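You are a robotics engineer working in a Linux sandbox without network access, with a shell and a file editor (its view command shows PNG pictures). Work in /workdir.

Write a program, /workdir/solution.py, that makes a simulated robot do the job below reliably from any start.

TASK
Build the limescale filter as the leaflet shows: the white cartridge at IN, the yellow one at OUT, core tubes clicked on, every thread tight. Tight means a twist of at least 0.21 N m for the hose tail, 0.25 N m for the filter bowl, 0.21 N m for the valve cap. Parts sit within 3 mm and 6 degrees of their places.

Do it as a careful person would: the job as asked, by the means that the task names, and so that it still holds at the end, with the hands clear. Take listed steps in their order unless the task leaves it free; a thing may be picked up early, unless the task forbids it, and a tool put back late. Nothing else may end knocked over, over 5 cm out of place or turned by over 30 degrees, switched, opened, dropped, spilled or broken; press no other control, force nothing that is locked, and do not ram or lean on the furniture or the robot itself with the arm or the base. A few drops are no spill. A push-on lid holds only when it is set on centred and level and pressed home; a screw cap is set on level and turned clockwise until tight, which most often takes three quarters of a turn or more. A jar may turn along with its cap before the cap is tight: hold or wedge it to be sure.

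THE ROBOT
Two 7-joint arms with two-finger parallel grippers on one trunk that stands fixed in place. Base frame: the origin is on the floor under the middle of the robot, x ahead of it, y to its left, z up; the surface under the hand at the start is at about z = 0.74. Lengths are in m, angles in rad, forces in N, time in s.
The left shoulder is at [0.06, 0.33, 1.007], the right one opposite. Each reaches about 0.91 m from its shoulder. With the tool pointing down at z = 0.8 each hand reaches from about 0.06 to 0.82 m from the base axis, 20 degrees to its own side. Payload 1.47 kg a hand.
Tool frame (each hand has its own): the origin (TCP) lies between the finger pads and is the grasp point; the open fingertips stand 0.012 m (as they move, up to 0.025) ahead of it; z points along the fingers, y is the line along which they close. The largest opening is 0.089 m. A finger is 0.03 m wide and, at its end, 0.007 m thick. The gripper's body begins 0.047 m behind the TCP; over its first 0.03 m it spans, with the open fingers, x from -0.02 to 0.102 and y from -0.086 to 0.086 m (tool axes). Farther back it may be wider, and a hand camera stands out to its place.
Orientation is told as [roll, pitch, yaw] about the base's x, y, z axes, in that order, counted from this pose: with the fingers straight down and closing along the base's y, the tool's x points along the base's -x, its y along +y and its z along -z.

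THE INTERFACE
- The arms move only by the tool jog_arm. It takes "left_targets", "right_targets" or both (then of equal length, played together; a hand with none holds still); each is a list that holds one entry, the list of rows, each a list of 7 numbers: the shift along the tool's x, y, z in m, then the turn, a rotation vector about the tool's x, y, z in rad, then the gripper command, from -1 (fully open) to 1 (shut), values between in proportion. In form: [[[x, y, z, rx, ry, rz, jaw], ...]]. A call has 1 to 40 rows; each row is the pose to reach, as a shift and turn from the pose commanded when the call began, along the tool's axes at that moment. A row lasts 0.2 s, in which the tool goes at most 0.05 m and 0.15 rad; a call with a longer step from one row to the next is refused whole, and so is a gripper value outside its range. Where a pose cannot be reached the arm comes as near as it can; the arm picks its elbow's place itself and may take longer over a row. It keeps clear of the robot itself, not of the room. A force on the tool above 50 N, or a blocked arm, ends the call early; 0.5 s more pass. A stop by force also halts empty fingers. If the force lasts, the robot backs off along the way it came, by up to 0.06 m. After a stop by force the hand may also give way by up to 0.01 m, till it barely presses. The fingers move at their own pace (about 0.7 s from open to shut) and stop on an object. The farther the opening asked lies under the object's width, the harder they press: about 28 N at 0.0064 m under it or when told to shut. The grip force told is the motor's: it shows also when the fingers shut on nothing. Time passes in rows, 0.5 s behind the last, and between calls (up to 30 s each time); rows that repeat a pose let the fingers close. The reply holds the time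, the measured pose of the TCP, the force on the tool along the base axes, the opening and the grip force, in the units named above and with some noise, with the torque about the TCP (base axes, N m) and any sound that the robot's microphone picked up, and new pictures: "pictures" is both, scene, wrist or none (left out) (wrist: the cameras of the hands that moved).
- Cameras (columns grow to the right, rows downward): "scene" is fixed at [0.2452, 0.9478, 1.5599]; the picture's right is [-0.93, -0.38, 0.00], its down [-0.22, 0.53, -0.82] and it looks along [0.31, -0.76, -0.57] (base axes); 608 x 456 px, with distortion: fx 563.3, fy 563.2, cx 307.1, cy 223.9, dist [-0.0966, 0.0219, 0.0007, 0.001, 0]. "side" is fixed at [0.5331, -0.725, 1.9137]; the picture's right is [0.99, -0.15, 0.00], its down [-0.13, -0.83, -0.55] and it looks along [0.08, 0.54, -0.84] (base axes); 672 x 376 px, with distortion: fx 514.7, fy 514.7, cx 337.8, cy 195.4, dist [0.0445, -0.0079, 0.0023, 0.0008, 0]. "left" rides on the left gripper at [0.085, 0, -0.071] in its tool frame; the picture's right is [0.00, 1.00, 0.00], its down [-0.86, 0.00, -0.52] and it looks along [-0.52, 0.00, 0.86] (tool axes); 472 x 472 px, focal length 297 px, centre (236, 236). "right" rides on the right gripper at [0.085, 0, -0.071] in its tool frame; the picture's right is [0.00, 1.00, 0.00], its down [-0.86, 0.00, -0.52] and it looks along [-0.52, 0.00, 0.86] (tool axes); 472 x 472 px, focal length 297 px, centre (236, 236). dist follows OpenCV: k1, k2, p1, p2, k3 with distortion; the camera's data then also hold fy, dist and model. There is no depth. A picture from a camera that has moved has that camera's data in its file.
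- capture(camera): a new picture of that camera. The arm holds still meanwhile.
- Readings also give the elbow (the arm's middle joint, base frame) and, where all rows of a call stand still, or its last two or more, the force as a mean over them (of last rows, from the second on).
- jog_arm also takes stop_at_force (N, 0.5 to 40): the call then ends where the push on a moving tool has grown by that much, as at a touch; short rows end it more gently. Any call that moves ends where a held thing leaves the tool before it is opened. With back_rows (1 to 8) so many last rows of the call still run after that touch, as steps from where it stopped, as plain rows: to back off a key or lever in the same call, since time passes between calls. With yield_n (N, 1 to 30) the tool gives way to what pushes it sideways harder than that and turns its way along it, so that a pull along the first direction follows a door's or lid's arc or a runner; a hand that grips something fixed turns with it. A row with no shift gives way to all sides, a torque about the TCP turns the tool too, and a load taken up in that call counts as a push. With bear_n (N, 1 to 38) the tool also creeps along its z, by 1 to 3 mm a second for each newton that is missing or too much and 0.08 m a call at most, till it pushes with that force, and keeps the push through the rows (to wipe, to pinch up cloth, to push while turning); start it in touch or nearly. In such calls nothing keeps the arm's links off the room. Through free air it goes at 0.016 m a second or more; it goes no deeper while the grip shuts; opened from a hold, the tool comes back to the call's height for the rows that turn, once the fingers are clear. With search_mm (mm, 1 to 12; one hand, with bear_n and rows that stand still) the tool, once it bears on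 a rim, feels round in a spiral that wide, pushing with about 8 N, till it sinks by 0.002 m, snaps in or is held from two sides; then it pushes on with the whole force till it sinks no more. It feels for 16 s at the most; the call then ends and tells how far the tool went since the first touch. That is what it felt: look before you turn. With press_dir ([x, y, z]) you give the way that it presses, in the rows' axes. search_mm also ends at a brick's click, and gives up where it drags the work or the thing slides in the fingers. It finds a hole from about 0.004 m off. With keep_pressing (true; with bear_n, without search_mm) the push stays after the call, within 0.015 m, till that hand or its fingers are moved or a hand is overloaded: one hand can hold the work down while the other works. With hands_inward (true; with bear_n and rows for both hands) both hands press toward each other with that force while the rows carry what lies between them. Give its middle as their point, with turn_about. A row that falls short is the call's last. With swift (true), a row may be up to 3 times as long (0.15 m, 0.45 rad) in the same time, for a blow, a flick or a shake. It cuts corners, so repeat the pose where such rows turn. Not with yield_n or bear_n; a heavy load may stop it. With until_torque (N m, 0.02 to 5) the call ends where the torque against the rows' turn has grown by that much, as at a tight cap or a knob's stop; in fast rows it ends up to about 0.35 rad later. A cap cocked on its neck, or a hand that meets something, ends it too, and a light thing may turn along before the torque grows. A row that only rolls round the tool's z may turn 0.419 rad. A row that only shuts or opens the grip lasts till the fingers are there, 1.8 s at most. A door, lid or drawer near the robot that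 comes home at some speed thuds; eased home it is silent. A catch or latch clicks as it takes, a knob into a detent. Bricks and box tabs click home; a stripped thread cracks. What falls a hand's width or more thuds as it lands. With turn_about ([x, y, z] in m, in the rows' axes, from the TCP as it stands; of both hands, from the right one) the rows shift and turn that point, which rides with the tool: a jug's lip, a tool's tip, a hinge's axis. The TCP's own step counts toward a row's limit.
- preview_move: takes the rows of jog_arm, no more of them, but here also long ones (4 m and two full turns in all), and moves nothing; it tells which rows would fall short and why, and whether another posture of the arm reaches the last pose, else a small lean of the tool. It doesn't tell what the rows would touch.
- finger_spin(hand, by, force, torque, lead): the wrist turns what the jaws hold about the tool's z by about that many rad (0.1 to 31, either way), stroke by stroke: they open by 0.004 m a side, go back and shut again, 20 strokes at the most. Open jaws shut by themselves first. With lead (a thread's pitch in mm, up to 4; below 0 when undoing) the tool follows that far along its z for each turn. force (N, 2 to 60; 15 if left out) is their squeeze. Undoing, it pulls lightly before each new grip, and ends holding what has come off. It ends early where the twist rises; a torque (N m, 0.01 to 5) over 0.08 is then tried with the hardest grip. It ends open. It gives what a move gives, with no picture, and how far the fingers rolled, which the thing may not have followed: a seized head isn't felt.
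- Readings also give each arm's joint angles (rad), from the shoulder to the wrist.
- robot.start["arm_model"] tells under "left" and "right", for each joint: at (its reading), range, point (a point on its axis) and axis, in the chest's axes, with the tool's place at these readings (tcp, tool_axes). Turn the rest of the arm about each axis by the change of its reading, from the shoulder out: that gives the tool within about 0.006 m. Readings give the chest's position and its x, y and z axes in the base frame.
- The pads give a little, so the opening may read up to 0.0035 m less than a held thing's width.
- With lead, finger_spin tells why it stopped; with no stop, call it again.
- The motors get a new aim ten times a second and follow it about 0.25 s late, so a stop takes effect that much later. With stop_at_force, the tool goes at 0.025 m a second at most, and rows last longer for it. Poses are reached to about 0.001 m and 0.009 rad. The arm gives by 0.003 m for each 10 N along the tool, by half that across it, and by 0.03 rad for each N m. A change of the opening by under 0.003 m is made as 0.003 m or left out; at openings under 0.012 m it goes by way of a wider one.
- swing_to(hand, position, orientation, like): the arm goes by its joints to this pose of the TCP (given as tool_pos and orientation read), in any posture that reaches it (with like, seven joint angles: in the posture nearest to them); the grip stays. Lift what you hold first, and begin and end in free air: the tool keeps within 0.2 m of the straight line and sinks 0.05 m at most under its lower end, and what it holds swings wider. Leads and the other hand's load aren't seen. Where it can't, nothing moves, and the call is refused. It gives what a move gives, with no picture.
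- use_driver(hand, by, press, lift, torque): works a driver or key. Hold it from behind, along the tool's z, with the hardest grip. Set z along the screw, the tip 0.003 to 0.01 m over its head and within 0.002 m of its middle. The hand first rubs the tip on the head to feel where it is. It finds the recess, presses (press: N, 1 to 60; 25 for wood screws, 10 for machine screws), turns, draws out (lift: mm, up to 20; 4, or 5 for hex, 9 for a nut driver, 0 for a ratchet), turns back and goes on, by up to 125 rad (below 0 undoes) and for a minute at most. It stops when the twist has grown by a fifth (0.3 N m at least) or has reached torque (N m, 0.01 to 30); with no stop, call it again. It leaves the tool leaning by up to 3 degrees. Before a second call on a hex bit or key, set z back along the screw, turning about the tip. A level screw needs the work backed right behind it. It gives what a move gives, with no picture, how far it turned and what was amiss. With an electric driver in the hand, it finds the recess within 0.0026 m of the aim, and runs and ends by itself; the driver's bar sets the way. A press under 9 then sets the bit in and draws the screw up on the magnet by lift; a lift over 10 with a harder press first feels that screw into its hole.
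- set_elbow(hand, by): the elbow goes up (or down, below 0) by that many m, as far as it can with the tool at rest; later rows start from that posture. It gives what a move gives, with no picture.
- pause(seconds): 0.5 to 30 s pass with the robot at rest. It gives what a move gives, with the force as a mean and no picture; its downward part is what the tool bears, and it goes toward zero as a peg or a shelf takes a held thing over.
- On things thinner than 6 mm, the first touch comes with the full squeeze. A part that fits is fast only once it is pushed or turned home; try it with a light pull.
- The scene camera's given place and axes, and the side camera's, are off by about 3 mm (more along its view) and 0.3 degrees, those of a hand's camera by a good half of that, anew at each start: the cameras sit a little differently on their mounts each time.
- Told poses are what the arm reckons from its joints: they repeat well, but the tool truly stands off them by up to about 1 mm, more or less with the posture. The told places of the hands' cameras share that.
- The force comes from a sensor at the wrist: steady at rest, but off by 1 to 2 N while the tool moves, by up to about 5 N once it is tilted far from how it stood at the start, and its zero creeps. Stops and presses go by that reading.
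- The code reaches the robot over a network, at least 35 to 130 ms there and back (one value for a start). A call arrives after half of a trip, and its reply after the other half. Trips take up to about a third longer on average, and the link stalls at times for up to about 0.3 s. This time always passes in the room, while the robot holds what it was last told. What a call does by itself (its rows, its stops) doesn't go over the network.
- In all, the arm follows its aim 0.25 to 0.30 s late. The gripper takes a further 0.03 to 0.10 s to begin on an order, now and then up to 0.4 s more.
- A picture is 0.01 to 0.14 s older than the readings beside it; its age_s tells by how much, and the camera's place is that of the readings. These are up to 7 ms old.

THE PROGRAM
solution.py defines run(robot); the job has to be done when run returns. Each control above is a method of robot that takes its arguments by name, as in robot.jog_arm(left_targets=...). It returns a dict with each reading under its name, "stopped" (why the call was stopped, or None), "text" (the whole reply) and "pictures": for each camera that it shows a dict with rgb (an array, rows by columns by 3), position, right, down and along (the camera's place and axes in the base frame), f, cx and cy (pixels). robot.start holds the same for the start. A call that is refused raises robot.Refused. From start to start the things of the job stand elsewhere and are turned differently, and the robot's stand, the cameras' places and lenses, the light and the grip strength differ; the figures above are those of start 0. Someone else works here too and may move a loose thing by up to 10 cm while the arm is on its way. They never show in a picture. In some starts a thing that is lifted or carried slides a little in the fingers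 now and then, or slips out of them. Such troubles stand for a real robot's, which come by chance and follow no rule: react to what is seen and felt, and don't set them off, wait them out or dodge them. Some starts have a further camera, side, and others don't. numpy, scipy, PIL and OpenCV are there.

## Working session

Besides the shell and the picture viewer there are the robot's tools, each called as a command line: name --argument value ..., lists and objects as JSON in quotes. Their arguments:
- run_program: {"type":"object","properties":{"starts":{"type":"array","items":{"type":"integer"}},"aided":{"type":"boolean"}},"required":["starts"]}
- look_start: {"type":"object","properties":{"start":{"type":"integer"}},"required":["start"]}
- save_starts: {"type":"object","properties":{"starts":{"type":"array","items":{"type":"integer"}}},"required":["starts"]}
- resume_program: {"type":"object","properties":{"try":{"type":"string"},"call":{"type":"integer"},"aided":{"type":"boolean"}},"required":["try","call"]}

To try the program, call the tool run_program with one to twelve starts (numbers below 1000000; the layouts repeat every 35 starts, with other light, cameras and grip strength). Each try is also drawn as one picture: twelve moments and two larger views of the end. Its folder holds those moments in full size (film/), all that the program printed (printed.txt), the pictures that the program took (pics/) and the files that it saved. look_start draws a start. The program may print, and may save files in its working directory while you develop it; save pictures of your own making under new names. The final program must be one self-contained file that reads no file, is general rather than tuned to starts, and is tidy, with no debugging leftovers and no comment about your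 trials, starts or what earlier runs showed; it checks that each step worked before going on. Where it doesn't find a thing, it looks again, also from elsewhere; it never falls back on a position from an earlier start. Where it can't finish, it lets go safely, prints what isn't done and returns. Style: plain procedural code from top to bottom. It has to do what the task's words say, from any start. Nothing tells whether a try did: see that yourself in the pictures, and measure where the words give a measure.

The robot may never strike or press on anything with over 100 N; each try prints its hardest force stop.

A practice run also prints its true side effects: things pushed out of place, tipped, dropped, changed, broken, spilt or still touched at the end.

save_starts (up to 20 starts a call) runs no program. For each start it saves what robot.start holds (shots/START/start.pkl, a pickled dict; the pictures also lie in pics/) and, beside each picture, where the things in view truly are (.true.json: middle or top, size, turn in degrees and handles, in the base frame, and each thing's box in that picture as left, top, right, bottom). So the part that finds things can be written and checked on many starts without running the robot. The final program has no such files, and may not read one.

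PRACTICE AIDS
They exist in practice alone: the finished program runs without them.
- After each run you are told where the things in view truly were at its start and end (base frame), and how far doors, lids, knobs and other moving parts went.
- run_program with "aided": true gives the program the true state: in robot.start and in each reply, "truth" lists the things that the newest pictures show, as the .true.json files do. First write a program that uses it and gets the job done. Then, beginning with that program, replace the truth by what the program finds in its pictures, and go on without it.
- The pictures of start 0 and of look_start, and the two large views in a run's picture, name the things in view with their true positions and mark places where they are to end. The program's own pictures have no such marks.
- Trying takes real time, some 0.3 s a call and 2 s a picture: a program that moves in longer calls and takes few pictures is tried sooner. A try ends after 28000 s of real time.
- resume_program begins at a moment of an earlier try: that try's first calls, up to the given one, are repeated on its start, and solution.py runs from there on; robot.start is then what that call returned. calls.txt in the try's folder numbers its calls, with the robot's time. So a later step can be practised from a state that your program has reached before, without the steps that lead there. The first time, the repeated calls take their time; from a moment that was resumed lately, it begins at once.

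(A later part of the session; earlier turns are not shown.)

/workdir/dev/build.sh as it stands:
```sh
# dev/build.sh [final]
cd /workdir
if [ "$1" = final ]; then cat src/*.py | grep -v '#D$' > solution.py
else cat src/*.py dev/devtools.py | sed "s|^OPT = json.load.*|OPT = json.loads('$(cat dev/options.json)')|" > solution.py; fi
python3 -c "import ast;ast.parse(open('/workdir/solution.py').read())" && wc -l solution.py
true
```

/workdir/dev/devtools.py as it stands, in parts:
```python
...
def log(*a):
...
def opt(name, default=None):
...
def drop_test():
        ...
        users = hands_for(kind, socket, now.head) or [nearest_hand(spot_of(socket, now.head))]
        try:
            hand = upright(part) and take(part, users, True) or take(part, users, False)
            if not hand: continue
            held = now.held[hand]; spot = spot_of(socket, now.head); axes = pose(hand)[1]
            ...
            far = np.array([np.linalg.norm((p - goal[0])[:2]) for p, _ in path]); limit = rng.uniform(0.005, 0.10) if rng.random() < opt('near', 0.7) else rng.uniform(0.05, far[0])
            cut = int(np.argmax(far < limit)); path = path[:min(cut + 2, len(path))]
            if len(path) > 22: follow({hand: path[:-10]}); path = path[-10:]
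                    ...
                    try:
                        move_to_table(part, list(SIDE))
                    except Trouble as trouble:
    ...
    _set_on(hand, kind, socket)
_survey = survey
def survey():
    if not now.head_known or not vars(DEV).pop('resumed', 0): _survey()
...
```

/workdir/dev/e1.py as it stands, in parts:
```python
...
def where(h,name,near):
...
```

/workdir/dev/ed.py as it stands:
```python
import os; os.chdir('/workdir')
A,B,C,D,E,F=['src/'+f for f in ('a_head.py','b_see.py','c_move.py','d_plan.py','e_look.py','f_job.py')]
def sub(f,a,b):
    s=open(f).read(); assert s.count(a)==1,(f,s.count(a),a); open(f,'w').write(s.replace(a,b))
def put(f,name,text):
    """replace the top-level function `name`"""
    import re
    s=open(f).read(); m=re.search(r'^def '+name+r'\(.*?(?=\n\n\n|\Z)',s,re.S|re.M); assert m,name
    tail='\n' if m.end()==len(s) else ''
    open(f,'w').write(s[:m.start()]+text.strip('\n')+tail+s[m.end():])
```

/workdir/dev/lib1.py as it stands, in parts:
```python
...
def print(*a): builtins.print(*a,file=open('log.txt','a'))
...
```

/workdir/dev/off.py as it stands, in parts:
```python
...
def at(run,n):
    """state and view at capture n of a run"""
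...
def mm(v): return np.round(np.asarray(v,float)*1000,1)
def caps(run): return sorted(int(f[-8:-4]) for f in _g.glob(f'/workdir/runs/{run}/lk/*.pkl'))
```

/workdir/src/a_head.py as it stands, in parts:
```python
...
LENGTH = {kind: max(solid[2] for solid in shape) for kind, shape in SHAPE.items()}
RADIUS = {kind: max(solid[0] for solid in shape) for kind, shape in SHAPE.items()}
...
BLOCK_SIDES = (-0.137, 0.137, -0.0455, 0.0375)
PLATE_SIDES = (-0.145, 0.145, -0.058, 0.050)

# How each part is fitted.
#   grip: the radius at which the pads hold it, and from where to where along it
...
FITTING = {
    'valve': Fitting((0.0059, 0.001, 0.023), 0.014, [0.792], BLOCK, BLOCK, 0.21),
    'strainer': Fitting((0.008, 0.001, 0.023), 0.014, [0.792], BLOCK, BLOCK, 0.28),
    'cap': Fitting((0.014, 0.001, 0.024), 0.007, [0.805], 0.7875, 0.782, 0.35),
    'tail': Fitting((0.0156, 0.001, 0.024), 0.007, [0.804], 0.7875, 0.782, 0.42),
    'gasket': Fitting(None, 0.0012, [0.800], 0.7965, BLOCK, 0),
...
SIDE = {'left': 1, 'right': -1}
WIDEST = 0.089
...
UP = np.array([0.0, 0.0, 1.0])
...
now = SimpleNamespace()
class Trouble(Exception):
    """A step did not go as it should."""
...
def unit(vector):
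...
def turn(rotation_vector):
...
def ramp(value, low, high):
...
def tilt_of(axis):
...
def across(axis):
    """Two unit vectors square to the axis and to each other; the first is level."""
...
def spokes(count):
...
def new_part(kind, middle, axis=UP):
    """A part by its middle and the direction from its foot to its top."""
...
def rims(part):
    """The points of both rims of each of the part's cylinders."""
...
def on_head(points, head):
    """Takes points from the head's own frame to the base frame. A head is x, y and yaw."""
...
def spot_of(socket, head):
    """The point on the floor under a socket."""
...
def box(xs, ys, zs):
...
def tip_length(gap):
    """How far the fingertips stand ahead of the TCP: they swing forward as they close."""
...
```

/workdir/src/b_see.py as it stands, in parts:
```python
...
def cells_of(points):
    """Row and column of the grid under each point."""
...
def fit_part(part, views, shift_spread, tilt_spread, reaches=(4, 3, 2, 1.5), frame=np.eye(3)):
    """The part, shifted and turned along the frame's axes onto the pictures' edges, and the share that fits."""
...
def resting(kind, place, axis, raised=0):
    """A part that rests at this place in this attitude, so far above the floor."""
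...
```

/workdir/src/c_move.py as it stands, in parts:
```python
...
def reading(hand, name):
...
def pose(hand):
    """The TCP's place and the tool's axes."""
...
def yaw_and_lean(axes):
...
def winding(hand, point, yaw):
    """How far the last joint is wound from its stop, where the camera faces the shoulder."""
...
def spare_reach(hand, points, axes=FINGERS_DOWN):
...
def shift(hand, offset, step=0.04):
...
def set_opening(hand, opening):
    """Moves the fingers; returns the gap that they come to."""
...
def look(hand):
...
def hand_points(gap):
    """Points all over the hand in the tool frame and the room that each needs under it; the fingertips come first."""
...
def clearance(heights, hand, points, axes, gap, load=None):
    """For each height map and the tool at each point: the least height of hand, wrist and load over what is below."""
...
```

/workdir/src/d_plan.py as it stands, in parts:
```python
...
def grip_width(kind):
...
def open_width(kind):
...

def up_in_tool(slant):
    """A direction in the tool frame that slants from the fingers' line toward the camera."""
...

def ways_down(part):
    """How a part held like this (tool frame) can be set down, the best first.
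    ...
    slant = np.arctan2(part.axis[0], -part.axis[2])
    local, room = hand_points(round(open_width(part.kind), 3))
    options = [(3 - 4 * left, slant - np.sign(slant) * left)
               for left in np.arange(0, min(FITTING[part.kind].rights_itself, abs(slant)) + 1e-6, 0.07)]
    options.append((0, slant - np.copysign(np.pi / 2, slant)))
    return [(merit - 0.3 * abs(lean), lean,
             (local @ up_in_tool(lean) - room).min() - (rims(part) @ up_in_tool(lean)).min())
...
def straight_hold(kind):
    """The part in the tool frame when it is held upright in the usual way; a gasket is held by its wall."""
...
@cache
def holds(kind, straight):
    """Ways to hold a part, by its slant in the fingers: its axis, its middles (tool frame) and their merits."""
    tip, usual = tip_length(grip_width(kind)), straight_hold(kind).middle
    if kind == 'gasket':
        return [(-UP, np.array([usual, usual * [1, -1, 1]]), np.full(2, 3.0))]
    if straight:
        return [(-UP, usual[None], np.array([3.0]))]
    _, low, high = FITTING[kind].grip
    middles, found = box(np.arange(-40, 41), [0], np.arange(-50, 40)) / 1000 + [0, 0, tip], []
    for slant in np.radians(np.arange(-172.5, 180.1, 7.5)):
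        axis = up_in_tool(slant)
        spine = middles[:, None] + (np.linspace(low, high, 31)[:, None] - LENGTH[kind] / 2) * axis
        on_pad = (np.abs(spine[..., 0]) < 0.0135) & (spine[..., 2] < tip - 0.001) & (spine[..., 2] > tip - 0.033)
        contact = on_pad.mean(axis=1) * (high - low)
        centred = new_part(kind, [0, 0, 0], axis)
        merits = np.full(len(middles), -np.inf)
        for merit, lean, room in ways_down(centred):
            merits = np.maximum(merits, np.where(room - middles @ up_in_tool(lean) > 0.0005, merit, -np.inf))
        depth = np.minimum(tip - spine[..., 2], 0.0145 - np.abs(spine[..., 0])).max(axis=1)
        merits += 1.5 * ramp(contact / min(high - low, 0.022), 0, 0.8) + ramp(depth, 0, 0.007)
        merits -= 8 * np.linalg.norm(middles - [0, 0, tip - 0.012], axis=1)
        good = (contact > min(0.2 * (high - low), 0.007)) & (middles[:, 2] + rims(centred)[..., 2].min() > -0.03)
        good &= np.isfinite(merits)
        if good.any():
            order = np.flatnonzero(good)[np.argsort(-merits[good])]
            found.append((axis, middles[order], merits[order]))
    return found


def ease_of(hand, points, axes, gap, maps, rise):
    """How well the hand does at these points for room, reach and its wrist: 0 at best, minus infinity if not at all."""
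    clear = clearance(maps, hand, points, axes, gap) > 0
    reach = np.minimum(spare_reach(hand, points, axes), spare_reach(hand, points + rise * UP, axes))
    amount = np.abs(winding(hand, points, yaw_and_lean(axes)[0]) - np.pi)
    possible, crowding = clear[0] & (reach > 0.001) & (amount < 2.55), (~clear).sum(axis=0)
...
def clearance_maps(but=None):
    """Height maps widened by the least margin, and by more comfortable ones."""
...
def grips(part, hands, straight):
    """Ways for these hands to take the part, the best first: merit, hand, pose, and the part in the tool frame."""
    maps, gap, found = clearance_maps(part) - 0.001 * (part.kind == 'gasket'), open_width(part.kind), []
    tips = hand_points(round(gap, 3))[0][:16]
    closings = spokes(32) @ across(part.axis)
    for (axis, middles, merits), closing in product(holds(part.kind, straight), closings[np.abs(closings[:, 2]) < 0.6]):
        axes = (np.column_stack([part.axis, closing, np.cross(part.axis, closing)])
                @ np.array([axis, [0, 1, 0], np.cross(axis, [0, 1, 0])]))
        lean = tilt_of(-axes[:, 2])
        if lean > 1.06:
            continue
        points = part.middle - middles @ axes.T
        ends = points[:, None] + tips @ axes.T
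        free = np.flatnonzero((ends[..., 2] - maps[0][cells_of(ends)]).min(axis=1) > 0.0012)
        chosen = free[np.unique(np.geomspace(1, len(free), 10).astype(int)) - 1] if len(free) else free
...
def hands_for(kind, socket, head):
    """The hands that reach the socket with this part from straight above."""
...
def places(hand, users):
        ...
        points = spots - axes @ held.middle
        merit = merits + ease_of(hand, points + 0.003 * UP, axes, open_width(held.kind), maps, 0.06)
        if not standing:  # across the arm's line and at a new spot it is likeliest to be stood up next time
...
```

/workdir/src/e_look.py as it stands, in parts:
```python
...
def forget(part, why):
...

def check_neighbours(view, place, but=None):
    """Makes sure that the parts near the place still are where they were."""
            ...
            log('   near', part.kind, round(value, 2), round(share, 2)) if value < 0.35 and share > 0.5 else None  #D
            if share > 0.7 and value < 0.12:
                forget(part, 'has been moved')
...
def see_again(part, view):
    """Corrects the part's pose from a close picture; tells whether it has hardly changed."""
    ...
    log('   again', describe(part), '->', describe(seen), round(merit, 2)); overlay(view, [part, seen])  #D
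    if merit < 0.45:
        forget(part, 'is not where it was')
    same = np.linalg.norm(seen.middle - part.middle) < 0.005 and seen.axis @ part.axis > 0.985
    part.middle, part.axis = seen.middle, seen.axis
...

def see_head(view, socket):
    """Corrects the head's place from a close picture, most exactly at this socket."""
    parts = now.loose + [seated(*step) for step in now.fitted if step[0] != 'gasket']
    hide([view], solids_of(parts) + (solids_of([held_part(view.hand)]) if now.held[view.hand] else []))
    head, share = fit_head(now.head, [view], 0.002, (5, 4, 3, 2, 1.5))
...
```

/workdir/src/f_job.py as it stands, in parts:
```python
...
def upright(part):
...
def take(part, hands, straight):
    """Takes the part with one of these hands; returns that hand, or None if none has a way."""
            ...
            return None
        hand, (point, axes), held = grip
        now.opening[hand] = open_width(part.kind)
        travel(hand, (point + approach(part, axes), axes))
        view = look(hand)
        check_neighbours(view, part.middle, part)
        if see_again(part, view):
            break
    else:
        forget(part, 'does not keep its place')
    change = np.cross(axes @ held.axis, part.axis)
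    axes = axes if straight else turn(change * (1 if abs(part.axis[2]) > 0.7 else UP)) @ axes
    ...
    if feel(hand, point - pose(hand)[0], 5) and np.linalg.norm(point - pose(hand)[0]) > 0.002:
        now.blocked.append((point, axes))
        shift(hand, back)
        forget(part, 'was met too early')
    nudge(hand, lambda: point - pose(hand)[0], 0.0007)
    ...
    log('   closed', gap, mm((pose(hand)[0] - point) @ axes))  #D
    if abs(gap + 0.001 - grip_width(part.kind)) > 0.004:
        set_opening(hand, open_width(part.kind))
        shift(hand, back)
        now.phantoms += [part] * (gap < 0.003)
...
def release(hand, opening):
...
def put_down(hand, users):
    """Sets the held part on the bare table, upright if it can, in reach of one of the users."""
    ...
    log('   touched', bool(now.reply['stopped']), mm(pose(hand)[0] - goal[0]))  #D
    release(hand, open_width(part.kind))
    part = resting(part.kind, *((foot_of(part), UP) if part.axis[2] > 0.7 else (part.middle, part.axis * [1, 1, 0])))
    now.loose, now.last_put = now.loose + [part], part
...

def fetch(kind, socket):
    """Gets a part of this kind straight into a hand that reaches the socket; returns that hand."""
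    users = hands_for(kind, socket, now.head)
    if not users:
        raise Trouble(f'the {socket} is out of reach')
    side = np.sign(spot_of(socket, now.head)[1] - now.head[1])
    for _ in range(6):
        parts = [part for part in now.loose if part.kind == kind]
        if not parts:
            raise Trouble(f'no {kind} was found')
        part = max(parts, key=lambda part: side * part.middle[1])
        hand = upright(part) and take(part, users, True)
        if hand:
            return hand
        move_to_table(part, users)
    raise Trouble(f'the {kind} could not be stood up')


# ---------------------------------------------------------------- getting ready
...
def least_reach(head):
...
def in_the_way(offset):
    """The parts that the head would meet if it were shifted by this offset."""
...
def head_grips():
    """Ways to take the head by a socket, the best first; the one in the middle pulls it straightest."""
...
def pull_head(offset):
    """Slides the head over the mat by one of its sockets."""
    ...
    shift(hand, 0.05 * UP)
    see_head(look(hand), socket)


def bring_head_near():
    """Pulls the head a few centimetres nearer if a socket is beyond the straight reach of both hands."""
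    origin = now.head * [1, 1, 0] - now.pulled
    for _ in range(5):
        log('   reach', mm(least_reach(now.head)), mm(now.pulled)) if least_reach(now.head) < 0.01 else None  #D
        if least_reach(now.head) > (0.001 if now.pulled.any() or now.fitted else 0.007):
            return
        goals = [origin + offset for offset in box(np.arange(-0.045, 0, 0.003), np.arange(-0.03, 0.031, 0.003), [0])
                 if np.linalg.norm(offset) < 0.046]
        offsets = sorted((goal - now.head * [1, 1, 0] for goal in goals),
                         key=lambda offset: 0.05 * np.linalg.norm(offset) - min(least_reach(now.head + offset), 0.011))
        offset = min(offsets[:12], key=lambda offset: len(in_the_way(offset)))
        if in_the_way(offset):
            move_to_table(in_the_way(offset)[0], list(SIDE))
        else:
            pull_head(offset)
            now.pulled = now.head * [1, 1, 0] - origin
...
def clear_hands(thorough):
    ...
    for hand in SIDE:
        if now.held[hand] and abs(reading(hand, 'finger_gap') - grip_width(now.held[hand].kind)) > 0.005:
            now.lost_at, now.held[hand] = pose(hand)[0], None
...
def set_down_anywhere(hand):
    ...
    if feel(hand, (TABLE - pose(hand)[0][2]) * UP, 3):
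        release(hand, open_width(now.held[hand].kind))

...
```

```bash
cd /workdir/dev && cat > e58.py <<'E'
from ed import *
sub(E,'''def check_neighbours(view, place, but=None):''','''def shows_outline(view, part):
    """Whether the picture has edges where the part should have them, as it does even where glare hides its colour."""
    return fit_part(part, [view], [0.002, 0.002, 0.001], [0.05] * 3)[1] > 0.5


def check_neighbours(view, place, but=None):''')
sub(E,"if share > 0.7 and value < 0.12:","if share > 0.7 and value < 0.12 and not shows_outline(view, part):")
sub(E,'''    if merit < 0.45:
        forget(part, 'is not where it was')
''','''    if merit < 0.45 and not shows_outline(view, seen):
        forget(part, 'is not where it was')
''')
sub(F,'''        view = look(hand)
        check_neighbours(view, part.middle, part)
        if see_again(part, view):
            break
''','''        view = look(hand)
        now.blocked.append((point, axes))  # after a trouble, the next try is made from another side
        check_neighbours(view, part.middle, part)
        if see_again(part, view):
            break
        now.blocked.pop()
''')
sub(F,'''        now.blocked.append((point, axes))
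        shift(hand, back)
''','''        shift(hand, back)
''')
# end grips
sub(D,'''def up_in_tool(slant):''','''def by_ends(held):
    return abs(held.axis[1]) > 0.9


def widths(held):
    """The fingers' gap when they hold a part like this (tool frame), and when they are open around it."""
    if by_ends(held):
        return LENGTH[held.kind], min(LENGTH[held.kind] + 0.016, WIDEST)
    return grip_width(held.kind), open_width(held.kind)


def up_in_tool(slant):''')
sub(D,'''    local, room = hand_points(round(open_width(part.kind), 3))
''','''    local, room = hand_points(round(widths(part)[1], 3))
''')
sub(D,'''    options.append((0, slant - np.copysign(np.pi / 2, slant)))
''','''    options = [(-4, 0.0)] if by_ends(part) else options + [(0, slant - np.copysign(np.pi / 2, slant))]
''')
put(D,'holds','''
def holds(kind, straight):
    """Ways to hold a part, by its slant in the fingers: its axis, its middles (tool frame) and their merits.

    A part that lies too close along something to be taken by its sides can be taken by its ends.
    """
    tip, usual = tip_length(grip_width(kind)), straight_hold(kind).middle
    if kind == 'gasket':
        return [(-UP, np.array([usual, usual * [1, -1, 1]]), np.full(2, 3.0))]
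    if straight:
        return [(-UP, usual[None], np.array([3.0]))]
    _, low, high = FITTING[kind].grip
    ends = box([0, -0.005, 0.005, -0.01, 0.01], [0], [tip_length(max(LENGTH[kind], 0.018)) + 0.002 - RADIUS[kind]])
    found = [(np.array([0.0, side, 0.0]), ends, -4 - 50 * np.abs(ends[:, 0])) for side in (1, -1)]
    middles = box(np.arange(-40, 41), [0], np.arange(-50, 40)) / 1000 + [0, 0, tip]
    for slant in np.radians(np.arange(-172.5, 180.1, 7.5)):
        axis = up_in_tool(slant)
        spine = middles[:, None] + (np.linspace(low, high, 31)[:, None] - LENGTH[kind] / 2) * axis
        on_pad = (np.abs(spine[..., 0]) < 0.0135) & (spine[..., 2] < tip - 0.001) & (spine[..., 2] > tip - 0.033)
        contact = on_pad.mean(axis=1) * (high - low)
        centred = new_part(kind, [0, 0, 0], axis)
        merits = np.full(len(middles), -np.inf)
        for merit, lean, room in ways_down(centred):
            merits = np.maximum(merits, np.where(room - middles @ up_in_tool(lean) > 0.0005, merit, -np.inf))
        depth = np.minimum(tip - spine[..., 2], 0.0145 - np.abs(spine[..., 0])).max(axis=1)
        merits += 1.5 * ramp(contact / min(high - low, 0.022), 0, 0.8) + ramp(depth, 0, 0.007)
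        merits -= 8 * np.linalg.norm(middles - [0, 0, tip - 0.012], axis=1)
        good = (contact > min(0.2 * (high - low), 0.007)) & (middles[:, 2] + rims(centred)[..., 2].min() > -0.03)
        good &= np.isfinite(merits)
        if good.any():
            order = np.flatnonzero(good)[np.argsort(-merits[good])]
            found.append((axis, middles[order], merits[order]))
    return found
''')
sub(D,'''    maps, gap, found = clearance_maps(part) - 0.001 * (part.kind == 'gasket'), open_width(part.kind), []
    tips = hand_points(round(gap, 3))[0][:16]
    closings = spokes(32) @ across(part.axis)
    for (axis, middles, merits), closing in product(holds(part.kind, straight), closings[np.abs(closings[:, 2]) < 0.6]):
        axes = (np.column_stack([part.axis, closing, np.cross(part.axis, closing)])
                @ np.array([axis, [0, 1, 0], np.cross(axis, [0, 1, 0])]))
        lean = tilt_of(-axes[:, 2])
        if lean > 1.06:
            continue
        points = part.middle - middles @ axes.T
        ends = points[:, None] + tips @ axes.T
''','''    maps, found = clearance_maps(part) - 0.001 * (part.kind == 'gasket'), []
    for (axis, middles, merits), spoke in product(holds(part.kind, straight), spokes(32) @ across(part.axis)):
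        square = [1, 0, 0] if axis[1] else [0, 1, 0]
        axes = (np.column_stack([part.axis, spoke, np.cross(part.axis, spoke)])
                @ np.array([axis, square, np.cross(axis, square)]))
        lean, closing, gap = tilt_of(-axes[:, 2]), axes[:, 1], widths(new_part(part.kind, middles[0], axis))[1]
        if lean > 1.06 or abs(closing[2]) > 0.6:
            continue
        points = part.middle - middles @ axes.T
        ends = points[:, None] + hand_points(round(gap, 3))[0][:16] @ axes.T
''')
sub(D,"axes, open_width(held.kind), maps, 0.06)","axes, widths(held)[1], maps, 0.06)")
sub(F,'''        hand, (point, axes), held = grip
        now.opening[hand] = open_width(part.kind)
''','''        hand, (point, axes), held = grip
        width, now.opening[hand] = widths(held)
''')
sub(F,'''    if abs(gap + 0.001 - grip_width(part.kind)) > 0.004:
        set_opening(hand, open_width(part.kind))
''','''    if abs(gap + 0.001 - width) > 0.004:
        set_opening(hand, widths(held)[1])
''')
sub(F,'''    release(hand, open_width(part.kind))
    part = resting(''','''    release(hand, widths(now.held[hand])[1])
    part = resting(''')
sub(F,"abs(reading(hand, 'finger_gap') - grip_width(now.held[hand].kind)) > 0.005","abs(reading(hand, 'finger_gap') - widths(now.held[hand])[0]) > 0.005")
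sub(F,"release(hand, open_width(now.held[hand].kind))","release(hand, widths(now.held[hand])[1])")
E
python3 e58.py && grep -n -E "cannot be reached" /workdir/runs/033_*/log.txt | cut -c1-150 | head -20
```

```text
(no output)
```

```bash
cd /workdir && for s in 317 320 322 325; do echo "## $s"; grep -E "RESULT|STOOD|TROUBLE|^\[[0-9]+ [^]]*\] grip" runs/033_start$s/log.txt | cut -c1-170 | head -40; done
```

```text
## 317
[49 88s r211] grip val(427.2,-24.6,751.8 m0.98) right merit 3.00 [427.2 -24.6 778.8] [-0.83  0.   -0.  ] [ 0.   0.  26.9] [-0. -0. -1.]
[69 115s r252] RESULT valve true None got ['val(584.4,-1.5,753.0 t90 y98 m1.15)'] err None
[71 121s r261] grip cap(544.6,-88.2,759.4 m1.18) left merit 3.00 [544.6 -88.2 778.7] [2.7 0.  0. ] [ 0.   0.  19.3] [-0. -0. -1.]
[74 125s r272] grip cap(546.0,-93.7,759.4 m1.18) left merit 3.00 [546.  -93.7 778.7] [2.73 0.   0.  ] [ 0.   0.  19.3] [-0. -0. -1.]
[76 127s r275] TROUBLE the cap is not where it was
[89 150s r309] grip str(519.9,78.4,757.9 m0.92) left merit 2.60 [519.9  78.4 785.4] [1.38 0.   0.  ] [ 0.   0.  27.5] [-0. -0. -1.]
[102 169s r346] grip tai(540.0,121.1,771.2 m0.98) left merit 3.00 [540.  121.1 778.3] [ 1.99 -0.   -0.  ] [0.  0.  7.1] [-0. -0. -1.]
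[116 195s r394] grip cap(568.3,-174.2,759.6 m1.20) right merit 3.00 [ 568.3 -174.2  778.9] [-2.11 -0.   -0.  ] [ 0.   0.  19.3] [-0. -0. -1.]
[132 228s r455] grip str(407.5,16.9,751.3 m0.92) left merit 3.00 [407.5  16.9 778.8] [-3.13  0.   -0.  ] [ 0.   0.  27.5] [-0. -0. -1.]
[146 253s r501] STOOD valve 4 val(584.4,-1.5,753.0 t90 y-82 m1.15)
## 320
[47 88s r242] grip tub(554.4,297.1,784.2 m1.17) left merit 3.00 [554.4 297.1 816.6] [-1.23  0.    0.  ] [ 0.   0.  32.5] [-0. -0. -1.]
[73 129s r318] RESULT tube true None got ['tub(649.6,51.8,819.3 m1.05)'] err None
[73 129s r318] STOOD tube 0 tub(649.6,51.8,819.3 m1.05)
[74 129s r324] grip str(493.1,17.6,759.5 m0.82) left merit 2.60 [493.1  17.6 786.9] [1.63 0.   0.  ] [ 0.   0.  27.5] [-0. -0. -1.]
[121 204s r461] RESULT strainer true None got ['str(745.3,141.6,755.1 t87 y-29 m0.88)'] err None
[123 216s r480] grip tub(649.6,51.8,819.3 m1.05) left merit 2.99 [649.5  51.4 851.7] [-1.96  0.01 -0.01] [ 0.   0.  32.5] [-0. -0. -1.]
[125 220s r485] TROUBLE the tube is not where it was
[135 231s r518] grip tub(649.8,52.3,818.7 m1.07) left merit 3.00 [649.7  52.2 851.2] [-2.08  0.   -0.  ] [ 0.   0.  32.5] [-0. -0. -1.]
[151 269s r590] grip bow(714.2,293.5,774.5 t91 y-168 m0.96) left merit 3.49 [694.  289.1 786.5] [-2.93  0.09 -0.41] [14.   0.  19.3] [-0.92  0.   -0.38]
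[165 297s r646] grip yel(635.6,308.6,778.9 m0.85) left merit 3.00 [635.6 308.5 807.3] [2.27 0.   0.  ] [ 0.   0.  28.4] [-0. -0. -1.]
[176 319s r689] TROUBLE the yellow cartridge was not held as it seemed
[188 335s r718] grip val(543.0,36.1,759.0 m1.07) right merit 3.00 [543.   36.  785.9] [-0.74  0.    0.  ] [ 0.   0.  26.9] [-0. -0. -1.]
[197 358s r755] TROUBLE the part slipped out of the fingers
[207 368s r774] STOOD strainer 4 str(745.3,141.6,755.1 t87 y-29 m0.88)
[209 374s r783] grip tub(556.8,-131.9,784.3 m1.12) left merit 2.89 [ 556.8 -131.9  816.7] [1.73 0.   0.  ] [ 0.   0.  32.5] [-0. -0. -1.]
[239 415s r865] RESULT tube true None got ['tub(663.3,31.5,805.0 t91 y116 m0.97)'] err None
[241 429s r885] grip tub(663.3,31.5,805.0 t91 y116 m0.97) left merit 3.94 [650.9  57.6 814.4] [ 2.02 -0.49 -0.23] [20.  0. 23.] [-0.87  0.   -0.5 ]
[254 454s r941] STOOD tube 1 tub(407.1,326.6,777.4)
[255 454s r942] grip str(496.8,55.3,758.3 m0.81) left merit 3.00 [496.8  55.3 785.8] [2.08 0.   0.  ] [ 0.   0.  27.5] [-0. -0. -1.]
[275 483s r994] RESULT strainer true None got ['str(648.5,175.7,794.6 t35 y-70 m0.90)'] err None
[276 483s r1005] grip str(648.5,175.7,794.6 t35 y-70 m0.90) left merit 4.55 [647.9 177.4 819.8] [1.92 0.08 0.03] [ 4.  0. 25.] [ 0.5   0.   -0.87]
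[285 508s r1044] TROUBLE the part slipped out of the fingers
[296 518s r1069] grip str(543.9,324.7,755.0 t87 y121 m0.98) left merit 2.84 [540.  331.3 775.8] [-1.03 -0.19 -0.11] [-3.  0. 22.] [ 0.97  0.   -0.26]
[310 552s r1136] STOOD strainer 2 str(403.5,411.4,751.5)
## 322
[45 92s r213] grip val(546.6,141.0,759.0 m0.93) right merit 1.80 [546.6 141.  785.9] [-1.03  0.   -0.  ] [ 0.   0.  26.9] [-0. -0. -1.]
[67 126s r264] RESULT valve true None got ['val(581.0,62.6,752.9 t90 y67 m1.21)'] err None
[68 126s r267] grip str(503.4,-5.1,758.7 m0.83) left merit 3.00 [503.4  -5.1 786.1] [-2.9  0.  -0. ] [ 0.   0.  27.5] [-0. -0. -1.]
[82 150s r315] grip tai(503.2,143.8,762.9 t88 y-85 m0.91) left merit 4.11 [503.4 141.  776.8] [1.66 0.49 0.04] [ 4.   0.  13.6] [ 0.87  0.   -0.5 ]
[95 174s r360] grip str(548.0,174.1,758.4 m0.80) left merit 3.00 [548.  174.1 785.9] [-1.46  0.    0.  ] [ 0.   0.  27.5] [-0. -0. -1.]
[111 207s r424] grip cap(432.0,103.7,752.5 m1.06) left merit 3.00 [432.  103.7 771.8] [-2.85 -0.    0.  ] [ 0.   0.  19.3] [-0. -0. -1.]
[126 236s r480] grip str(411.0,-13.0,751.5) left merit 3.00 [411. -13. 779.] [-3.1  0.  -0. ] [ 0.   0.  27.5] [-0. -0. -1.]
[140 265s r529] STOOD valve 4 val(581.0,62.6,752.9 t90 y-113 m1.21)
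[141 265s r530] grip str(408.6,-91.2,751.5) left merit 3.00 [408.6 -91.2 779. ] [-2.66  0.   -0.  ] [ 0.   0.  27.5] [-0. -0. -1.]
[160 296s r578] RESULT strainer true None got ['str(535.6,84.1,755.0 t91 y0 m1.04)'] err None
[161 296s r580] grip str(535.6,84.1,755.0 t91 y0 m1.04) left merit 2.93 [544.8  84.2 776.3] [-3.14 -0.    0.28] [-3.  0. 23.] [ 0.97  0.   -0.26]
[175 324s r623] STOOD strainer 1 str(413.6,-89.4,751.5)
[176 324s r624] grip str(413.6,-89.4,751.5) left merit 3.00 [413.6 -89.4 779. ] [-2.89 -0.    0.  ] [ 0.   0.  27.5] [-0. -0. -1.]
[197 361s r675] RESULT strainer true None got ['str(495.8,-9.0,758.6 m0.89)'] err None
[197 361s r675] STOOD strainer 0 str(495.8,-9.0,758.6 m0.89)
[198 361s r678] grip str(495.8,-9.0,758.6 m0.89) right merit 3.00 [495.8  -9.  786.1] [-2.95 -0.    0.  ] [ 0.   0.  27.5] [-0. -0. -1.]
[216 387s r715] RESULT strainer true None got ['str(571.1,-60.3,755.1 t91 y-180 m1.10)'] err None
[218 394s r724] grip str(571.1,-60.3,755.1 t91 y-180 m1.10) left merit 2.85 [561.9 -60.3 776.4] [ 0.    0.   -0.28] [-3.  0. 23.] [ 0.97  0.   -0.26]
[230 417s r763] STOOD strainer 1 str(411.6,-90.8,751.5)
## 325
[53 104s r296] grip cap(418.0,144.1,752.4 m0.90) right merit 2.20 [418.  144.1 771.7] [-2.52 -0.    0.  ] [ 0.   0.  19.3] [-0. -0. -1.]
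[93 162s r392] RESULT cap true None got ['cap(582.9,88.1,761.0 t90 y-163 m1.20)'] err None
[95 172s r405] grip tai(539.5,88.6,762.6 t91 y-175 m0.97) right merit 3.48 [534.1  88.1 777.5] [ 0.09  0.05 -0.54] [ 3.   0.  15.6] [ 0.87  0.   -0.5 ]
[113 209s r484] grip cap(582.9,88.1,761.0 t90 y-163 m1.20) left merit 3.16 [570.3  84.2 777. ] [ 0.3   0.11 -0.38] [-6.   0.  19.8] [ 0.92  0.   -0.38]
[116 213s r494] grip cap(581.5,88.2,761.0 t90 y14 m1.20) left merit 1.74 [570.4  85.4 778.4] [-2.9   0.03 -0.13] [ 9.   0.  18.8] [0.99 0.   0.13]
[131 241s r550] grip cap(409.1,244.7,754.1 t90 y-113) left merit 4.31 [403.6 231.4 770.9] [ 1.18  0.48 -0.2 ] [-4.   0.  21.8] [ 0.87  0.   -0.5 ]
[144 267s r602] STOOD cap 3 cap(408.8,259.3,752.5)
[145 267s r603] grip tub(556.1,295.7,784.0 m1.01) left merit 3.00 [556.2 295.7 816.5] [2.85 0.   0.  ] [ 0.   0.  32.5] [-0. -0. -1.]
[163 297s r660] RESULT tube true None got ['tub(631.1,51.5,797.8 t45 y-59 m0.81)'] err None
[164 297s r675] grip tub(631.1,51.5,797.8 t45 y-59 m0.81) left merit 5.17 [631.6  50.7 822.8] [ 2.12 -0.   -0.  ] [-1.  0. 25.] [ 0.71  0.   -0.71]
[175 329s r722] TROUBLE the tube was not held as it seemed
[188 352s r753] grip tub(413.7,-157.1,746.8 t90 y-137 m1.17) left merit 3.74 [ 397.9 -171.7  770.2] [ 0.75  0.36 -0.38] [-7.  0. 31.] [ 0.87  0.   -0.5 ]
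[191 357s r763] grip tub(415.7,-158.0,746.7 t90 y43 m1.17) left merit 3.63 [ 424.  -150.4  770.2] [-2.4  -0.36  0.39] [ 2.  0. 26.] [ 0.87  0.   -0.5 ]
[204 384s r811] STOOD tube 2 tub(407.9,-158.2,777.5)
[207 391s r820] grip cap(408.8,259.3,752.5) right merit 3.00 [408.8 259.3 771.7] [-1.35 -0.   -0.  ] [ 0.   0.  19.3] [-0. -0. -1.]
[227 425s r869] RESULT cap true None got ['cap(571.9,124.6,759.4 m1.18)'] err None
[227 425s r869] STOOD cap 0 cap(571.9,124.6,759.4 m1.18)
[228 425s r871] grip tub(407.9,-158.2,777.5) left merit 3.00 [ 407.9 -158.3  810. ] [-2.76  0.   -0.  ] [ 0.   0.  32.5] [-0. -0. -1.]
[248 456s r921] RESULT tube true None got ['tub(773.2,65.1,746.9 t91 y-90 m1.10)'] err None
[249 456s r926] grip cap(571.9,124.6,759.4 m1.18) left merit 2.60 [571.9 124.6 778.7] [3.06 0.   0.  ] [ 0.   0.  19.3] [-0. -0. -1.]
[265 496s r993] grip whi(725.0,-144.6,778.6 m1.02) right merit 2.63 [ 725.  -144.7  807. ] [2.29 0.   0.  ] [ 0.   0.  28.4] [-0. -0. -1.]
[282 530s r1056] grip bow(716.0,315.9,786.2 m0.88) left merit 3.00 [716.  315.9 814. ] [-2.95 -0.    0.  ] [ 0.   0.  27.8] [-0. -0. -1.]
[297 555s r1103] grip yel(636.7,306.1,778.5 m0.99) left merit 3.00 [636.7 306.1 806.9] [3.02 0.   0.  ] [ 0.   0.  28.4] [-0. -0. -1.]
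[312 585s r1159] grip str(490.8,-11.2,757.3 m0.74) left merit 3.00 [490.8 -11.2 784.8] [ 1.2  0.  -0. ] [ 0.   0.  27.5] [-0. -0. -1.]
[324 610s r1198] STOOD tube 4 tub(773.2,65.1,746.9 t91 y-90 m1.10)
```

```bash
cd /workdir/dev && cat > t62.py <<'E'
from off import *
import glob as _g, time
for run,n,kind,xy in [('033_start317',71,'valve',(584,-1.5)),('033_start320',151,'strainer',(745,141)),('033_start322',68,'valve',(581,62.6)),('033_start325',249,'tube',(773,65))]:
    n=min(c for c in caps(run) if c>=n)
    at(run,n)
    p=min((p for p in now.loose if p.kind==kind),key=lambda p:np.linalg.norm(mm(p.middle[:2])-xy))
    t=time.time(); G=grips(p,list(SIDE),False)
    print(run,mm(p.middle),'local',mm((p.middle-[*now.head[:2],0])@turn(now.head[2]*UP)),(p.axis@turn(now.head[2]*UP)).round(2),len(G),round(time.time()-t,1))
    for m,h,(pt,ax),held in G[:4]: print('   ',round(m,2),h,mm(pt),np.round(np.hstack(yaw_and_lean(ax)),2),mm(held.middle),held.axis)
E
python3 t62.py
```

```text
033_start317 [584.4  -1.5 753. ] local [-17.6 -70.2 753. ] [0.99 0.14 0.  ] 6 1.7
    -5.7 left [574.4  -2.9 774. ] [-3. -0. -0.] [10.  0. 21.] [0. 1. 0.]
    -5.7 right [574.4  -2.9 774. ] [-3. -0. -0.] [10.  0. 21.] [0. 1. 0.]
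    -5.8 left [578.7  -2.3 775.6] [-3.   -0.03  0.19] [10.  0. 21.] [0. 1. 0.]
    -5.8 right [578.7  -2.3 775.6] [-3.   -0.03  0.19] [10.  0. 21.] [0. 1. 0.]
033_start320 [745.3 141.6 755.1] local [-76.3  69.7 755.1] [0.41 0.91 0.06] 0 2.0
033_start322 [581.   62.6 752.9] local [-31.1 -73.  752.9] [ 0.92 -0.39 -0.  ] 0 0.3
033_start325 [773.2  65.1 746.9] local [ 16.5 119.4 746.9] [ 1.    0.   -0.01] 0 1.7
```

```bash
cd /workdir/dev && cat > t63.py <<'E'
import off
from off import *
import glob as _g, time
for run,n,kind,xy in [('033_start317',71,'valve',(584,-1.5)),('033_start320',151,'strainer',(745,141)),('033_start322',68,'valve',(581,62.6)),('033_start325',249,'tube',(773,65))]:
    n=min(c for c in caps(run) if c>=n)
    at(run,n)
    p=min((p for p in now.loose if p.kind==kind),key=lambda p:np.linalg.norm(mm(p.middle[:2])-xy))
    print(run,'head',now.head.round(3),'reach',[mm(spare_reach(h,p.middle+0.03*UP)) for h in SIDE],[(q.kind,mm(np.linalg.norm((q.middle-p.middle)[:2]))) for q in now.loose if q is not p and np.linalg.norm((q.middle-p.middle)[:2])<0.13])
    def T(tag):
        G=grips(p,list(SIDE),False); print('  ',tag,len(G),[(round(m,1),h,np.round(np.hstack(yaw_and_lean(ax)),2),held.axis.round(1)) for m,h,(pt,ax),held in G[:1]])
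    L=now.loose; now.loose=[p]; T('alone')
    H=now.head.copy(); now.loose=L
    loc=(p.middle-[*H[:2],0])@turn(H[2]*UP)
    for d in (0.005,0.01,0.02,0.03):
        now.head=H-np.append((turn(H[2]*UP)@[0,np.sign(loc[1])*d,0])[:2],0); T(f'head off {d}')
    now.head=H
    ow=off.open_width; off.open_width=lambda k: grip_width(k)+0.008; T('narrow'); off.open_width=ow
E
python3 t63.py
```

```text
033_start317 head [ 0.655 -0.019  4.713] reach [np.float64(104.1), np.float64(105.8)] [('cap', np.float64(95.4)), ('strainer', np.float64(102.7))]
   alone 6 [(np.float64(-5.7), 'left', array([-3., -0., -0.]), array([0., 1., 0.]))]
   head off 0.005 6 [(np.float64(-5.3), 'left', array([-3., -0., -0.]), array([0., 1., 0.]))]
   head off 0.01 29 [(np.float64(0.5), 'left', array([ 1.71, -0.  , -0.  ]), array([ 1.,  0., -0.]))]
   head off 0.02 52 [(np.float64(1.4), 'right', array([1.71, 0.65, 0.09]), array([ 0.8,  0. , -0.6]))]
   head off 0.03 53 [(np.float64(2.2), 'right', array([1.71, 0.65, 0.09]), array([ 0.8,  0. , -0.6]))]
   narrow 6 [(np.float64(-5.7), 'left', array([-3., -0., -0.]), array([0., 1., 0.]))]
033_start320 head [0.669 0.072 4.62 ] reach [np.float64(13.8), np.float64(-107.3)] []
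   alone 0 []
   head off 0.005 0 []
   head off 0.01 2 [(np.float64(0.0), 'left', array([ 2.63, -0.22, -0.39]), array([0.9, 0. , 0.4]))]
   head off 0.02 2 [(np.float64(0.0), 'left', array([ 2.63, -0.22, -0.39]), array([0.9, 0. , 0.4]))]
   head off 0.03 3 [(np.float64(0.0), 'left', array([ 2.63, -0.22, -0.39]), array([0.9, 0. , 0.4]))]
   narrow 0 []
033_start322 head [0.654 0.032 4.716] reach [np.float64(138.9), np.float64(72.2)] [('tail', np.float64(112.5)), ('strainer', np.float64(103.0)), ('strainer', np.float64(116.3))]
   alone 0 []
   head off 0.005 21 [(np.float64(1.4), 'left', array([ 1.18,  0.6 , -0.25]), array([ 0.8,  0. , -0.6]))]
   head off 0.01 33 [(np.float64(2.3), 'left', array([-1.96,  0.97, -0.4 ]), array([-0.5,  0. , -0.9]))]
   head off 0.02 37 [(np.float64(2.7), 'left', array([-1.96,  0.97, -0.4 ]), array([-0.5,  0. , -0.9]))]
   head off 0.03 38 [(np.float64(3.1), 'left', array([-1.96,  0.85, -0.35]), array([-0.6,  0. , -0.8]))]
   narrow 9 [(np.float64(1.4), 'left', array([ 1.18,  0.6 , -0.25]), array([ 0.8,  0. , -0.6]))]
033_start325 head [0.654 0.082 4.71 ] reach [np.float64(-36.0), np.float64(-90.5)] []
   alone 0 []
   head off 0.005 0 []
   head off 0.01 0 []
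   head off 0.02 0 []
   head off 0.03 0 []
   narrow 0 []
```

```bash
cd /workdir/dev && cat > e59.py <<'E'
from ed import *
sub(D,'''    ends = box([0, -0.005, 0.005, -0.01, 0.01], [0], [tip_length(max(LENGTH[kind], 0.018)) + 0.002 - RADIUS[kind]])
''','''    deepest = tip_length(max(LENGTH[kind], 0.018)) + 0.002 - RADIUS[kind]
    ends = box([0, -0.005, 0.005, -0.01, 0.01], [0], [deepest, deepest + RADIUS[kind] / 2])
''')
put(F,'move_to_table','''
def take_anyhow(part):
    return upright(part) and take(part, list(SIDE), True) or take(part, list(SIDE), False)


def move_to_table(part, users):
    """Stands the part up on the bare table; if the head or a neighbour is in the way, that is moved first."""
    hand = take_anyhow(part) or slide_head_from(part) and take_anyhow(part)
    if hand:
        return put_down(hand, users)
    for neighbour in sorted(now.loose, key=lambda other: np.linalg.norm(other.middle - part.middle))[1:4]:
        hand = np.linalg.norm(neighbour.middle - part.middle) < 0.15 and take_anyhow(neighbour)
        if hand:
            return put_down(hand, list(SIDE))
    now.blocked = []
    forget(part, 'cannot be reached')
''')
put(F,'fetch','''
def fetch(kind, socket):
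    """Gets a part of this kind straight into a hand that reaches the socket; returns that hand."""
    side = np.sign(spot_of(socket, now.head)[1] - now.head[1])
    for _ in range(6):
        users, parts = hands_for(kind, socket, now.head), [part for part in now.loose if part.kind == kind]
        if not users:
            raise Trouble(f'the {socket} is out of reach')
        if not parts:
            raise Trouble(f'no {kind} was found')
        part = max(parts, key=lambda part: side * part.middle[1])
        hand = upright(part) and take(part, users, True)
        if hand:
            return hand
        move_to_table(part, users)
        bring_head_near()
    raise Trouble(f'the {kind} could not be stood up')
''')
sub(F,'''    see_head(view, socket)
    shift(hand, spot_of(socket, now.head) + point + 0.025 * UP - pose(hand)[0])
''','''    see_head(view, socket)
    origin = now.head * [1, 1, 0] - now.pulled
    shift(hand, spot_of(socket, now.head) + point + 0.025 * UP - pose(hand)[0])
''')
sub(F,'''    see_head(look(hand), socket)


def bring_head_near():''','''    see_head(look(hand), socket)
    now.pulled = now.head * [1, 1, 0] - origin


def slide_head_from(part):
    """Slides the head a little away from a part that has fallen close beside it; tells whether it did."""
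    beside = ((part.middle - now.head * [1, 1, 0]) @ turn(now.head[2] * UP))[:2]
    beside = np.append(beside - np.clip(beside, BLOCK_SIDES[::2], BLOCK_SIDES[1::2]), 0)
    offset = on_head(-0.02 * unit(beside), now.head * UP)
    if (0.01 < np.linalg.norm(beside) < 0.05 and np.linalg.norm(now.pulled + offset) < MOST_PULL and head_grips()
            and all(other is part for other in in_the_way(offset))):
        pull_head(offset)
        return True
    return False


def bring_head_near():''')
put(F,'bring_head_near','''
def bring_head_near():
    """Pulls the head a few centimetres nearer if a socket is beyond the straight reach of both hands."""
    for _ in range(5):
        log('   reach', mm(least_reach(now.head)), mm(now.pulled)) if least_reach(now.head) < 0.01 else None  #D
        if least_reach(now.head) > (0.001 if now.pulled.any() or now.fitted else 0.007):
            return
        goals = box(np.arange(-0.045, 0, 0.003), np.arange(-0.03, 0.031, 0.003), [0])
        offsets = sorted(goals[np.linalg.norm(goals, axis=1) < MOST_PULL] - now.pulled,
                         key=lambda offset: 0.05 * np.linalg.norm(offset) - min(least_reach(now.head + offset), 0.011))
        offset = min(offsets[:12], key=lambda offset: len(in_the_way(offset)))
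        if in_the_way(offset):
            move_to_table(in_the_way(offset)[0], list(SIDE))
        else:
            pull_head(offset)
''')
sub(A,'''PLATE_SIDES = (-0.145, 0.145, -0.058, 0.050)
''','''PLATE_SIDES = (-0.145, 0.145, -0.058, 0.050)
MOST_PULL = 0.046  # the head is never slid further than this from its place
''')
E
python3 e59.py && python3 t62.py && grep -n "def drop_test" -A14 devtools.py | head -5
```

```text
033_start317 [584.4  -1.5 753. ] local [-17.6 -70.2 753. ] [0.99 0.14 0.  ] 17 1.1
    -4.9 left [579.7  -2.2 776.5] [-3.    0.03 -0.19] [ 0.  0. 24.] [0. 1. 0.]
    -4.9 right [579.7  -2.2 776.5] [-3.    0.03 -0.19] [ 0.  0. 24.] [0. 1. 0.]
    -4.9 left [574.4  -2.9 777. ] [-3. -0. -0.] [10.  0. 24.] [0. 1. 0.]
    -4.9 right [574.4  -2.9 777. ] [-3. -0. -0.] [10.  0. 24.] [0. 1. 0.]
033_start320 [745.3 141.6 755.1] local [-76.3  69.7 755.1] [0.41 0.91 0.06] 0 1.0
033_start322 [581.   62.6 752.9] local [-31.1 -73.  752.9] [ 0.92 -0.39 -0.  ] 11 0.1
    -5.3 left [576.7  64.4 776.4] [ 2.75 -0.08 -0.18] [ 0.  0. 24.] [0. 1. 0.]
    -5.3 right [576.7  64.4 776.4] [ 2.75 -0.08 -0.18] [ 0.  0. 24.] [0. 1. 0.]
    -5.3 left [571.7  66.4 776.8] [ 2.75  0.   -0.  ] [10.  0. 24.] [0. 1. 0.]
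    -5.3 right [571.7  66.4 776.8] [ 2.75  0.   -0.  ] [10.  0. 24.] [0. 1. 0.]
033_start325 [773.2  65.1 746.9] local [ 16.5 119.4 746.9] [ 1.    0.   -0.01] 0 1.1
69:def drop_test():
70-    start = int(os.getcwd().split('start')[-1]); rng = np.random.default_rng(start); kinds = list(SHAPE); done = 0
71-    for i in range(10):
72-        if done >= opt('drops'): break
73-        kind = opt('kinds', kinds)[(start * 3 + i) % len(opt('kinds', kinds))]
```

```bash
cd /workdir/dev && cat > e60.py <<'E'
from ed import *
sub(D,'''    ends = box([0, -0.005, 0.005, -0.01, 0.01], [0], [deepest, deepest + RADIUS[kind] / 2])
    found = [(np.array([0.0, side, 0.0]), ends, -4 - 50 * np.abs(ends[:, 0])) for side in (1, -1)]
''','''    ends = box([0, -0.005, 0.005, -0.01, 0.01], [0], [0, 0.003, 0.0075])
    found = [(np.array([0.0, side, 0.0]), ends + [0, 0, deepest], -4 - np.abs(ends) @ [50, 0, 300]) for side in (1, -1)]
''')
E
python3 e60.py && python3 t62.py
```

```text
033_start317 [584.4  -1.5 753. ] local [-17.6 -70.2 753. ] [0.99 0.14 0.  ] 23 1.7
    -5.7 left [574.4  -2.9 774. ] [-3. -0. -0.] [10.  0. 21.] [0. 1. 0.]
    -5.7 right [574.4  -2.9 774. ] [-3. -0. -0.] [10.  0. 21.] [0. 1. 0.]
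    -5.8 left [579.7  -2.2 776.6] [-3.    0.03 -0.19] [ 0.  0. 24.] [0. 1. 0.]
    -5.8 right [579.7  -2.2 776.6] [-3.    0.03 -0.19] [ 0.  0. 24.] [0. 1. 0.]
033_start320 [745.3 141.6 755.1] local [-76.3  69.7 755.1] [0.41 0.91 0.06] 0 1.9
033_start322 [581.   62.6 752.9] local [-31.1 -73.  752.9] [ 0.92 -0.39 -0.  ] 19 0.4
    -6.2 left [576.7  64.4 776.4] [ 2.75 -0.08 -0.18] [ 0.  0. 24.] [0. 1. 0.]
    -6.2 right [576.7  64.4 776.4] [ 2.75 -0.08 -0.18] [ 0.  0. 24.] [0. 1. 0.]
    -6.29 right [576.7  64.4 776.4] [-0.39 -0.08 -0.18] [ 0.  0. 24.] [ 0. -1.  0.]
    -6.35 left [576.4  64.5 776.9] [ 2.75  0.   -0.  ] [ 5.  0. 24.] [0. 1. 0.]
033_start325 [773.2  65.1 746.9] local [ 16.5 119.4 746.9] [ 1.    0.   -0.01] 0 1.5
```

```bash
cd /workdir/dev && cat > t64.py <<'E'
from off import *
import glob as _g, time
run,n,kind,xy=('033_start325',249,'tube',(773,65))
n=min(c for c in caps(run) if c>=n); at(run,n)
part=min((p for p in now.loose if p.kind==kind),key=lambda p:np.linalg.norm(mm(p.middle[:2])-xy))
maps=clearance_maps(part)
print([ (x,round(float(maps[0][cells_of([x/1000,0.065])]),4)) for x in range(750,800,4)])
for (axis, middles, merits), spoke in product(holds(part.kind, False)[:2], spokes(32) @ across(part.axis)):
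    square=[1,0,0]
    axes = (np.column_stack([part.axis, spoke, np.cross(part.axis, spoke)]) @ np.array([axis, square, np.cross(axis, square)]))
    lean=tilt_of(-axes[:,2])
    if lean>0.7: continue
    points = part.middle - middles @ axes.T; gap=0.089
    ends = points[:, None] + hand_points(round(gap, 3))[0][:16] @ axes.T
    c=(ends[..., 2] - maps[0][cells_of(ends)]).min(axis=1)
    print(np.round(np.hstack(yaw_and_lean(axes)),2),'tips',mm(c.max()),'clear',mm(clearance(maps[0],'left',points,axes,gap).max()),'reach',mm(spare_reach('left',points+0.06*UP,axes).max()),round(float(winding('left',points[0],yaw_and_lean(axes)[0])),2))
E
python3 t64.py
```

```text
[(750, 0.747), (754, 0.747), (758, 0.747), (762, 0.747), (766, 0.747), (770, 0.745), (774, 0.74), (778, 0.74), (782, 0.74), (786, 0.7471), (790, 0.7558), (794, 0.7655), (798, 0.7754)]
[-3.14  0.01  0.  ] tips 1.3 clear -128.7 reach -29.9 3.5
[-3.14  0.01 -0.2 ] tips -1.5 clear -66.9 reach 18.0 3.5
[-3.14  0.01 -0.39] tips -2.5 clear -9.4 reach 61.4 3.5
[ 3.14  0.01 -0.59] tips 0.6 clear -0.6 reach 96.9 3.5
[-3.14  0.01  0.59] tips 5.5 clear -273.1 reach -178.6 3.5
[-3.14  0.01  0.39] tips 5.0 clear -233.1 reach -129.8 3.5
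[-3.14  0.01  0.2 ] tips 4.3 clear -178.5 reach -79.6 3.5
[0.   0.01 0.59] tips 5.5 clear -169.2 reach -178.6 0.36
[0.   0.01 0.39] tips 5.0 clear -104.2 reach -129.8 0.36
[0.   0.01 0.2 ] tips 4.3 clear -50.1 reach -79.6 0.36
[0.   0.01 0.  ] tips 1.3 clear 0.1 reach -29.9 0.36
[ 0.    0.01 -0.2 ] tips -1.5 clear -2.7 reach 18.0 0.36
[ 0.    0.01 -0.39] tips -2.5 clear -17.2 reach 61.4 0.36
[-0.    0.01 -0.59] tips 0.6 clear -40.8 reach 96.9 0.36
```

```bash
cd /workdir/dev && cat > e61.py <<'E'
from ed import *
sub(D,"[0], [0, 0.003, 0.0075])","[0], [0, 0.003])")
sub('dev/devtools.py','''            cut = int(np.argmax(far < limit));''','''            if opt('beside'):
                loc = np.array([((p - now.head * [1, 1, 0]) @ turn(now.head[2] * UP))[:2] for p, _ in path]); far = np.linalg.norm(loc - np.clip(loc, BLOCK_SIDES[::2], BLOCK_SIDES[1::2]), axis=1); limit = rng.uniform(0.045, 0.07)
            cut = int(np.argmax(far < limit));''')
sub('dev/devtools.py','''_survey = survey
''','''_grips, _move = grips, move_to_table
def grips(part, hands, straight):
    G = _grips(part, hands, straight)
    if opt('ends') and part is not now.last_put and part.kind != 'bowl': return [g for g in G if by_ends(g[3])] or G
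    return G
def move_to_table(part, users):
    if opt('slide'): log('SLID', slide_head_from(part), mm(now.pulled))
    return _move(part, users)
_survey = survey
''')
E
python3 e61.py && cat > options.json <<'E'
{"troubles": 20, "real": 14000, "by": {"352": {"drops": 5, "regrip": 2, "near": 0.3, "beside": 1, "only": ["bowl"], "ends": 1, "kinds": ["valve", "tube", "strainer"]}, "353": {"drops": 5, "regrip": 2, "near": 0.3, "beside": 1, "only": ["bowl"], "ends": 1, "kinds": ["strainer", "cap", "valve", "tube"]}, "355": {"drops": 5, "regrip": 2, "near": 0.3, "beside": 1, "slide": 1, "only": ["bowl"], "kinds": ["valve", "strainer"]}, "356": {"drops": 6, "regrip": 2, "near": 0.3, "beside": 1, "only": ["bowl"], "kinds": ["valve", "strainer", "tube"]}, "357": {"drops": 6, "regrip": 2, "near": 0.3, "beside": 1, "only": ["bowl"], "kinds": ["tail", "ring", "gasket", "yellow cartridge", "cap"]}}}
E
cd .. && awk 'length>120 && !/#D$/' src/*.py; sh dev/build.sh && python3 -m pyflakes solution.py 2>/dev/null | head
```

```text
2309 solution.py
```

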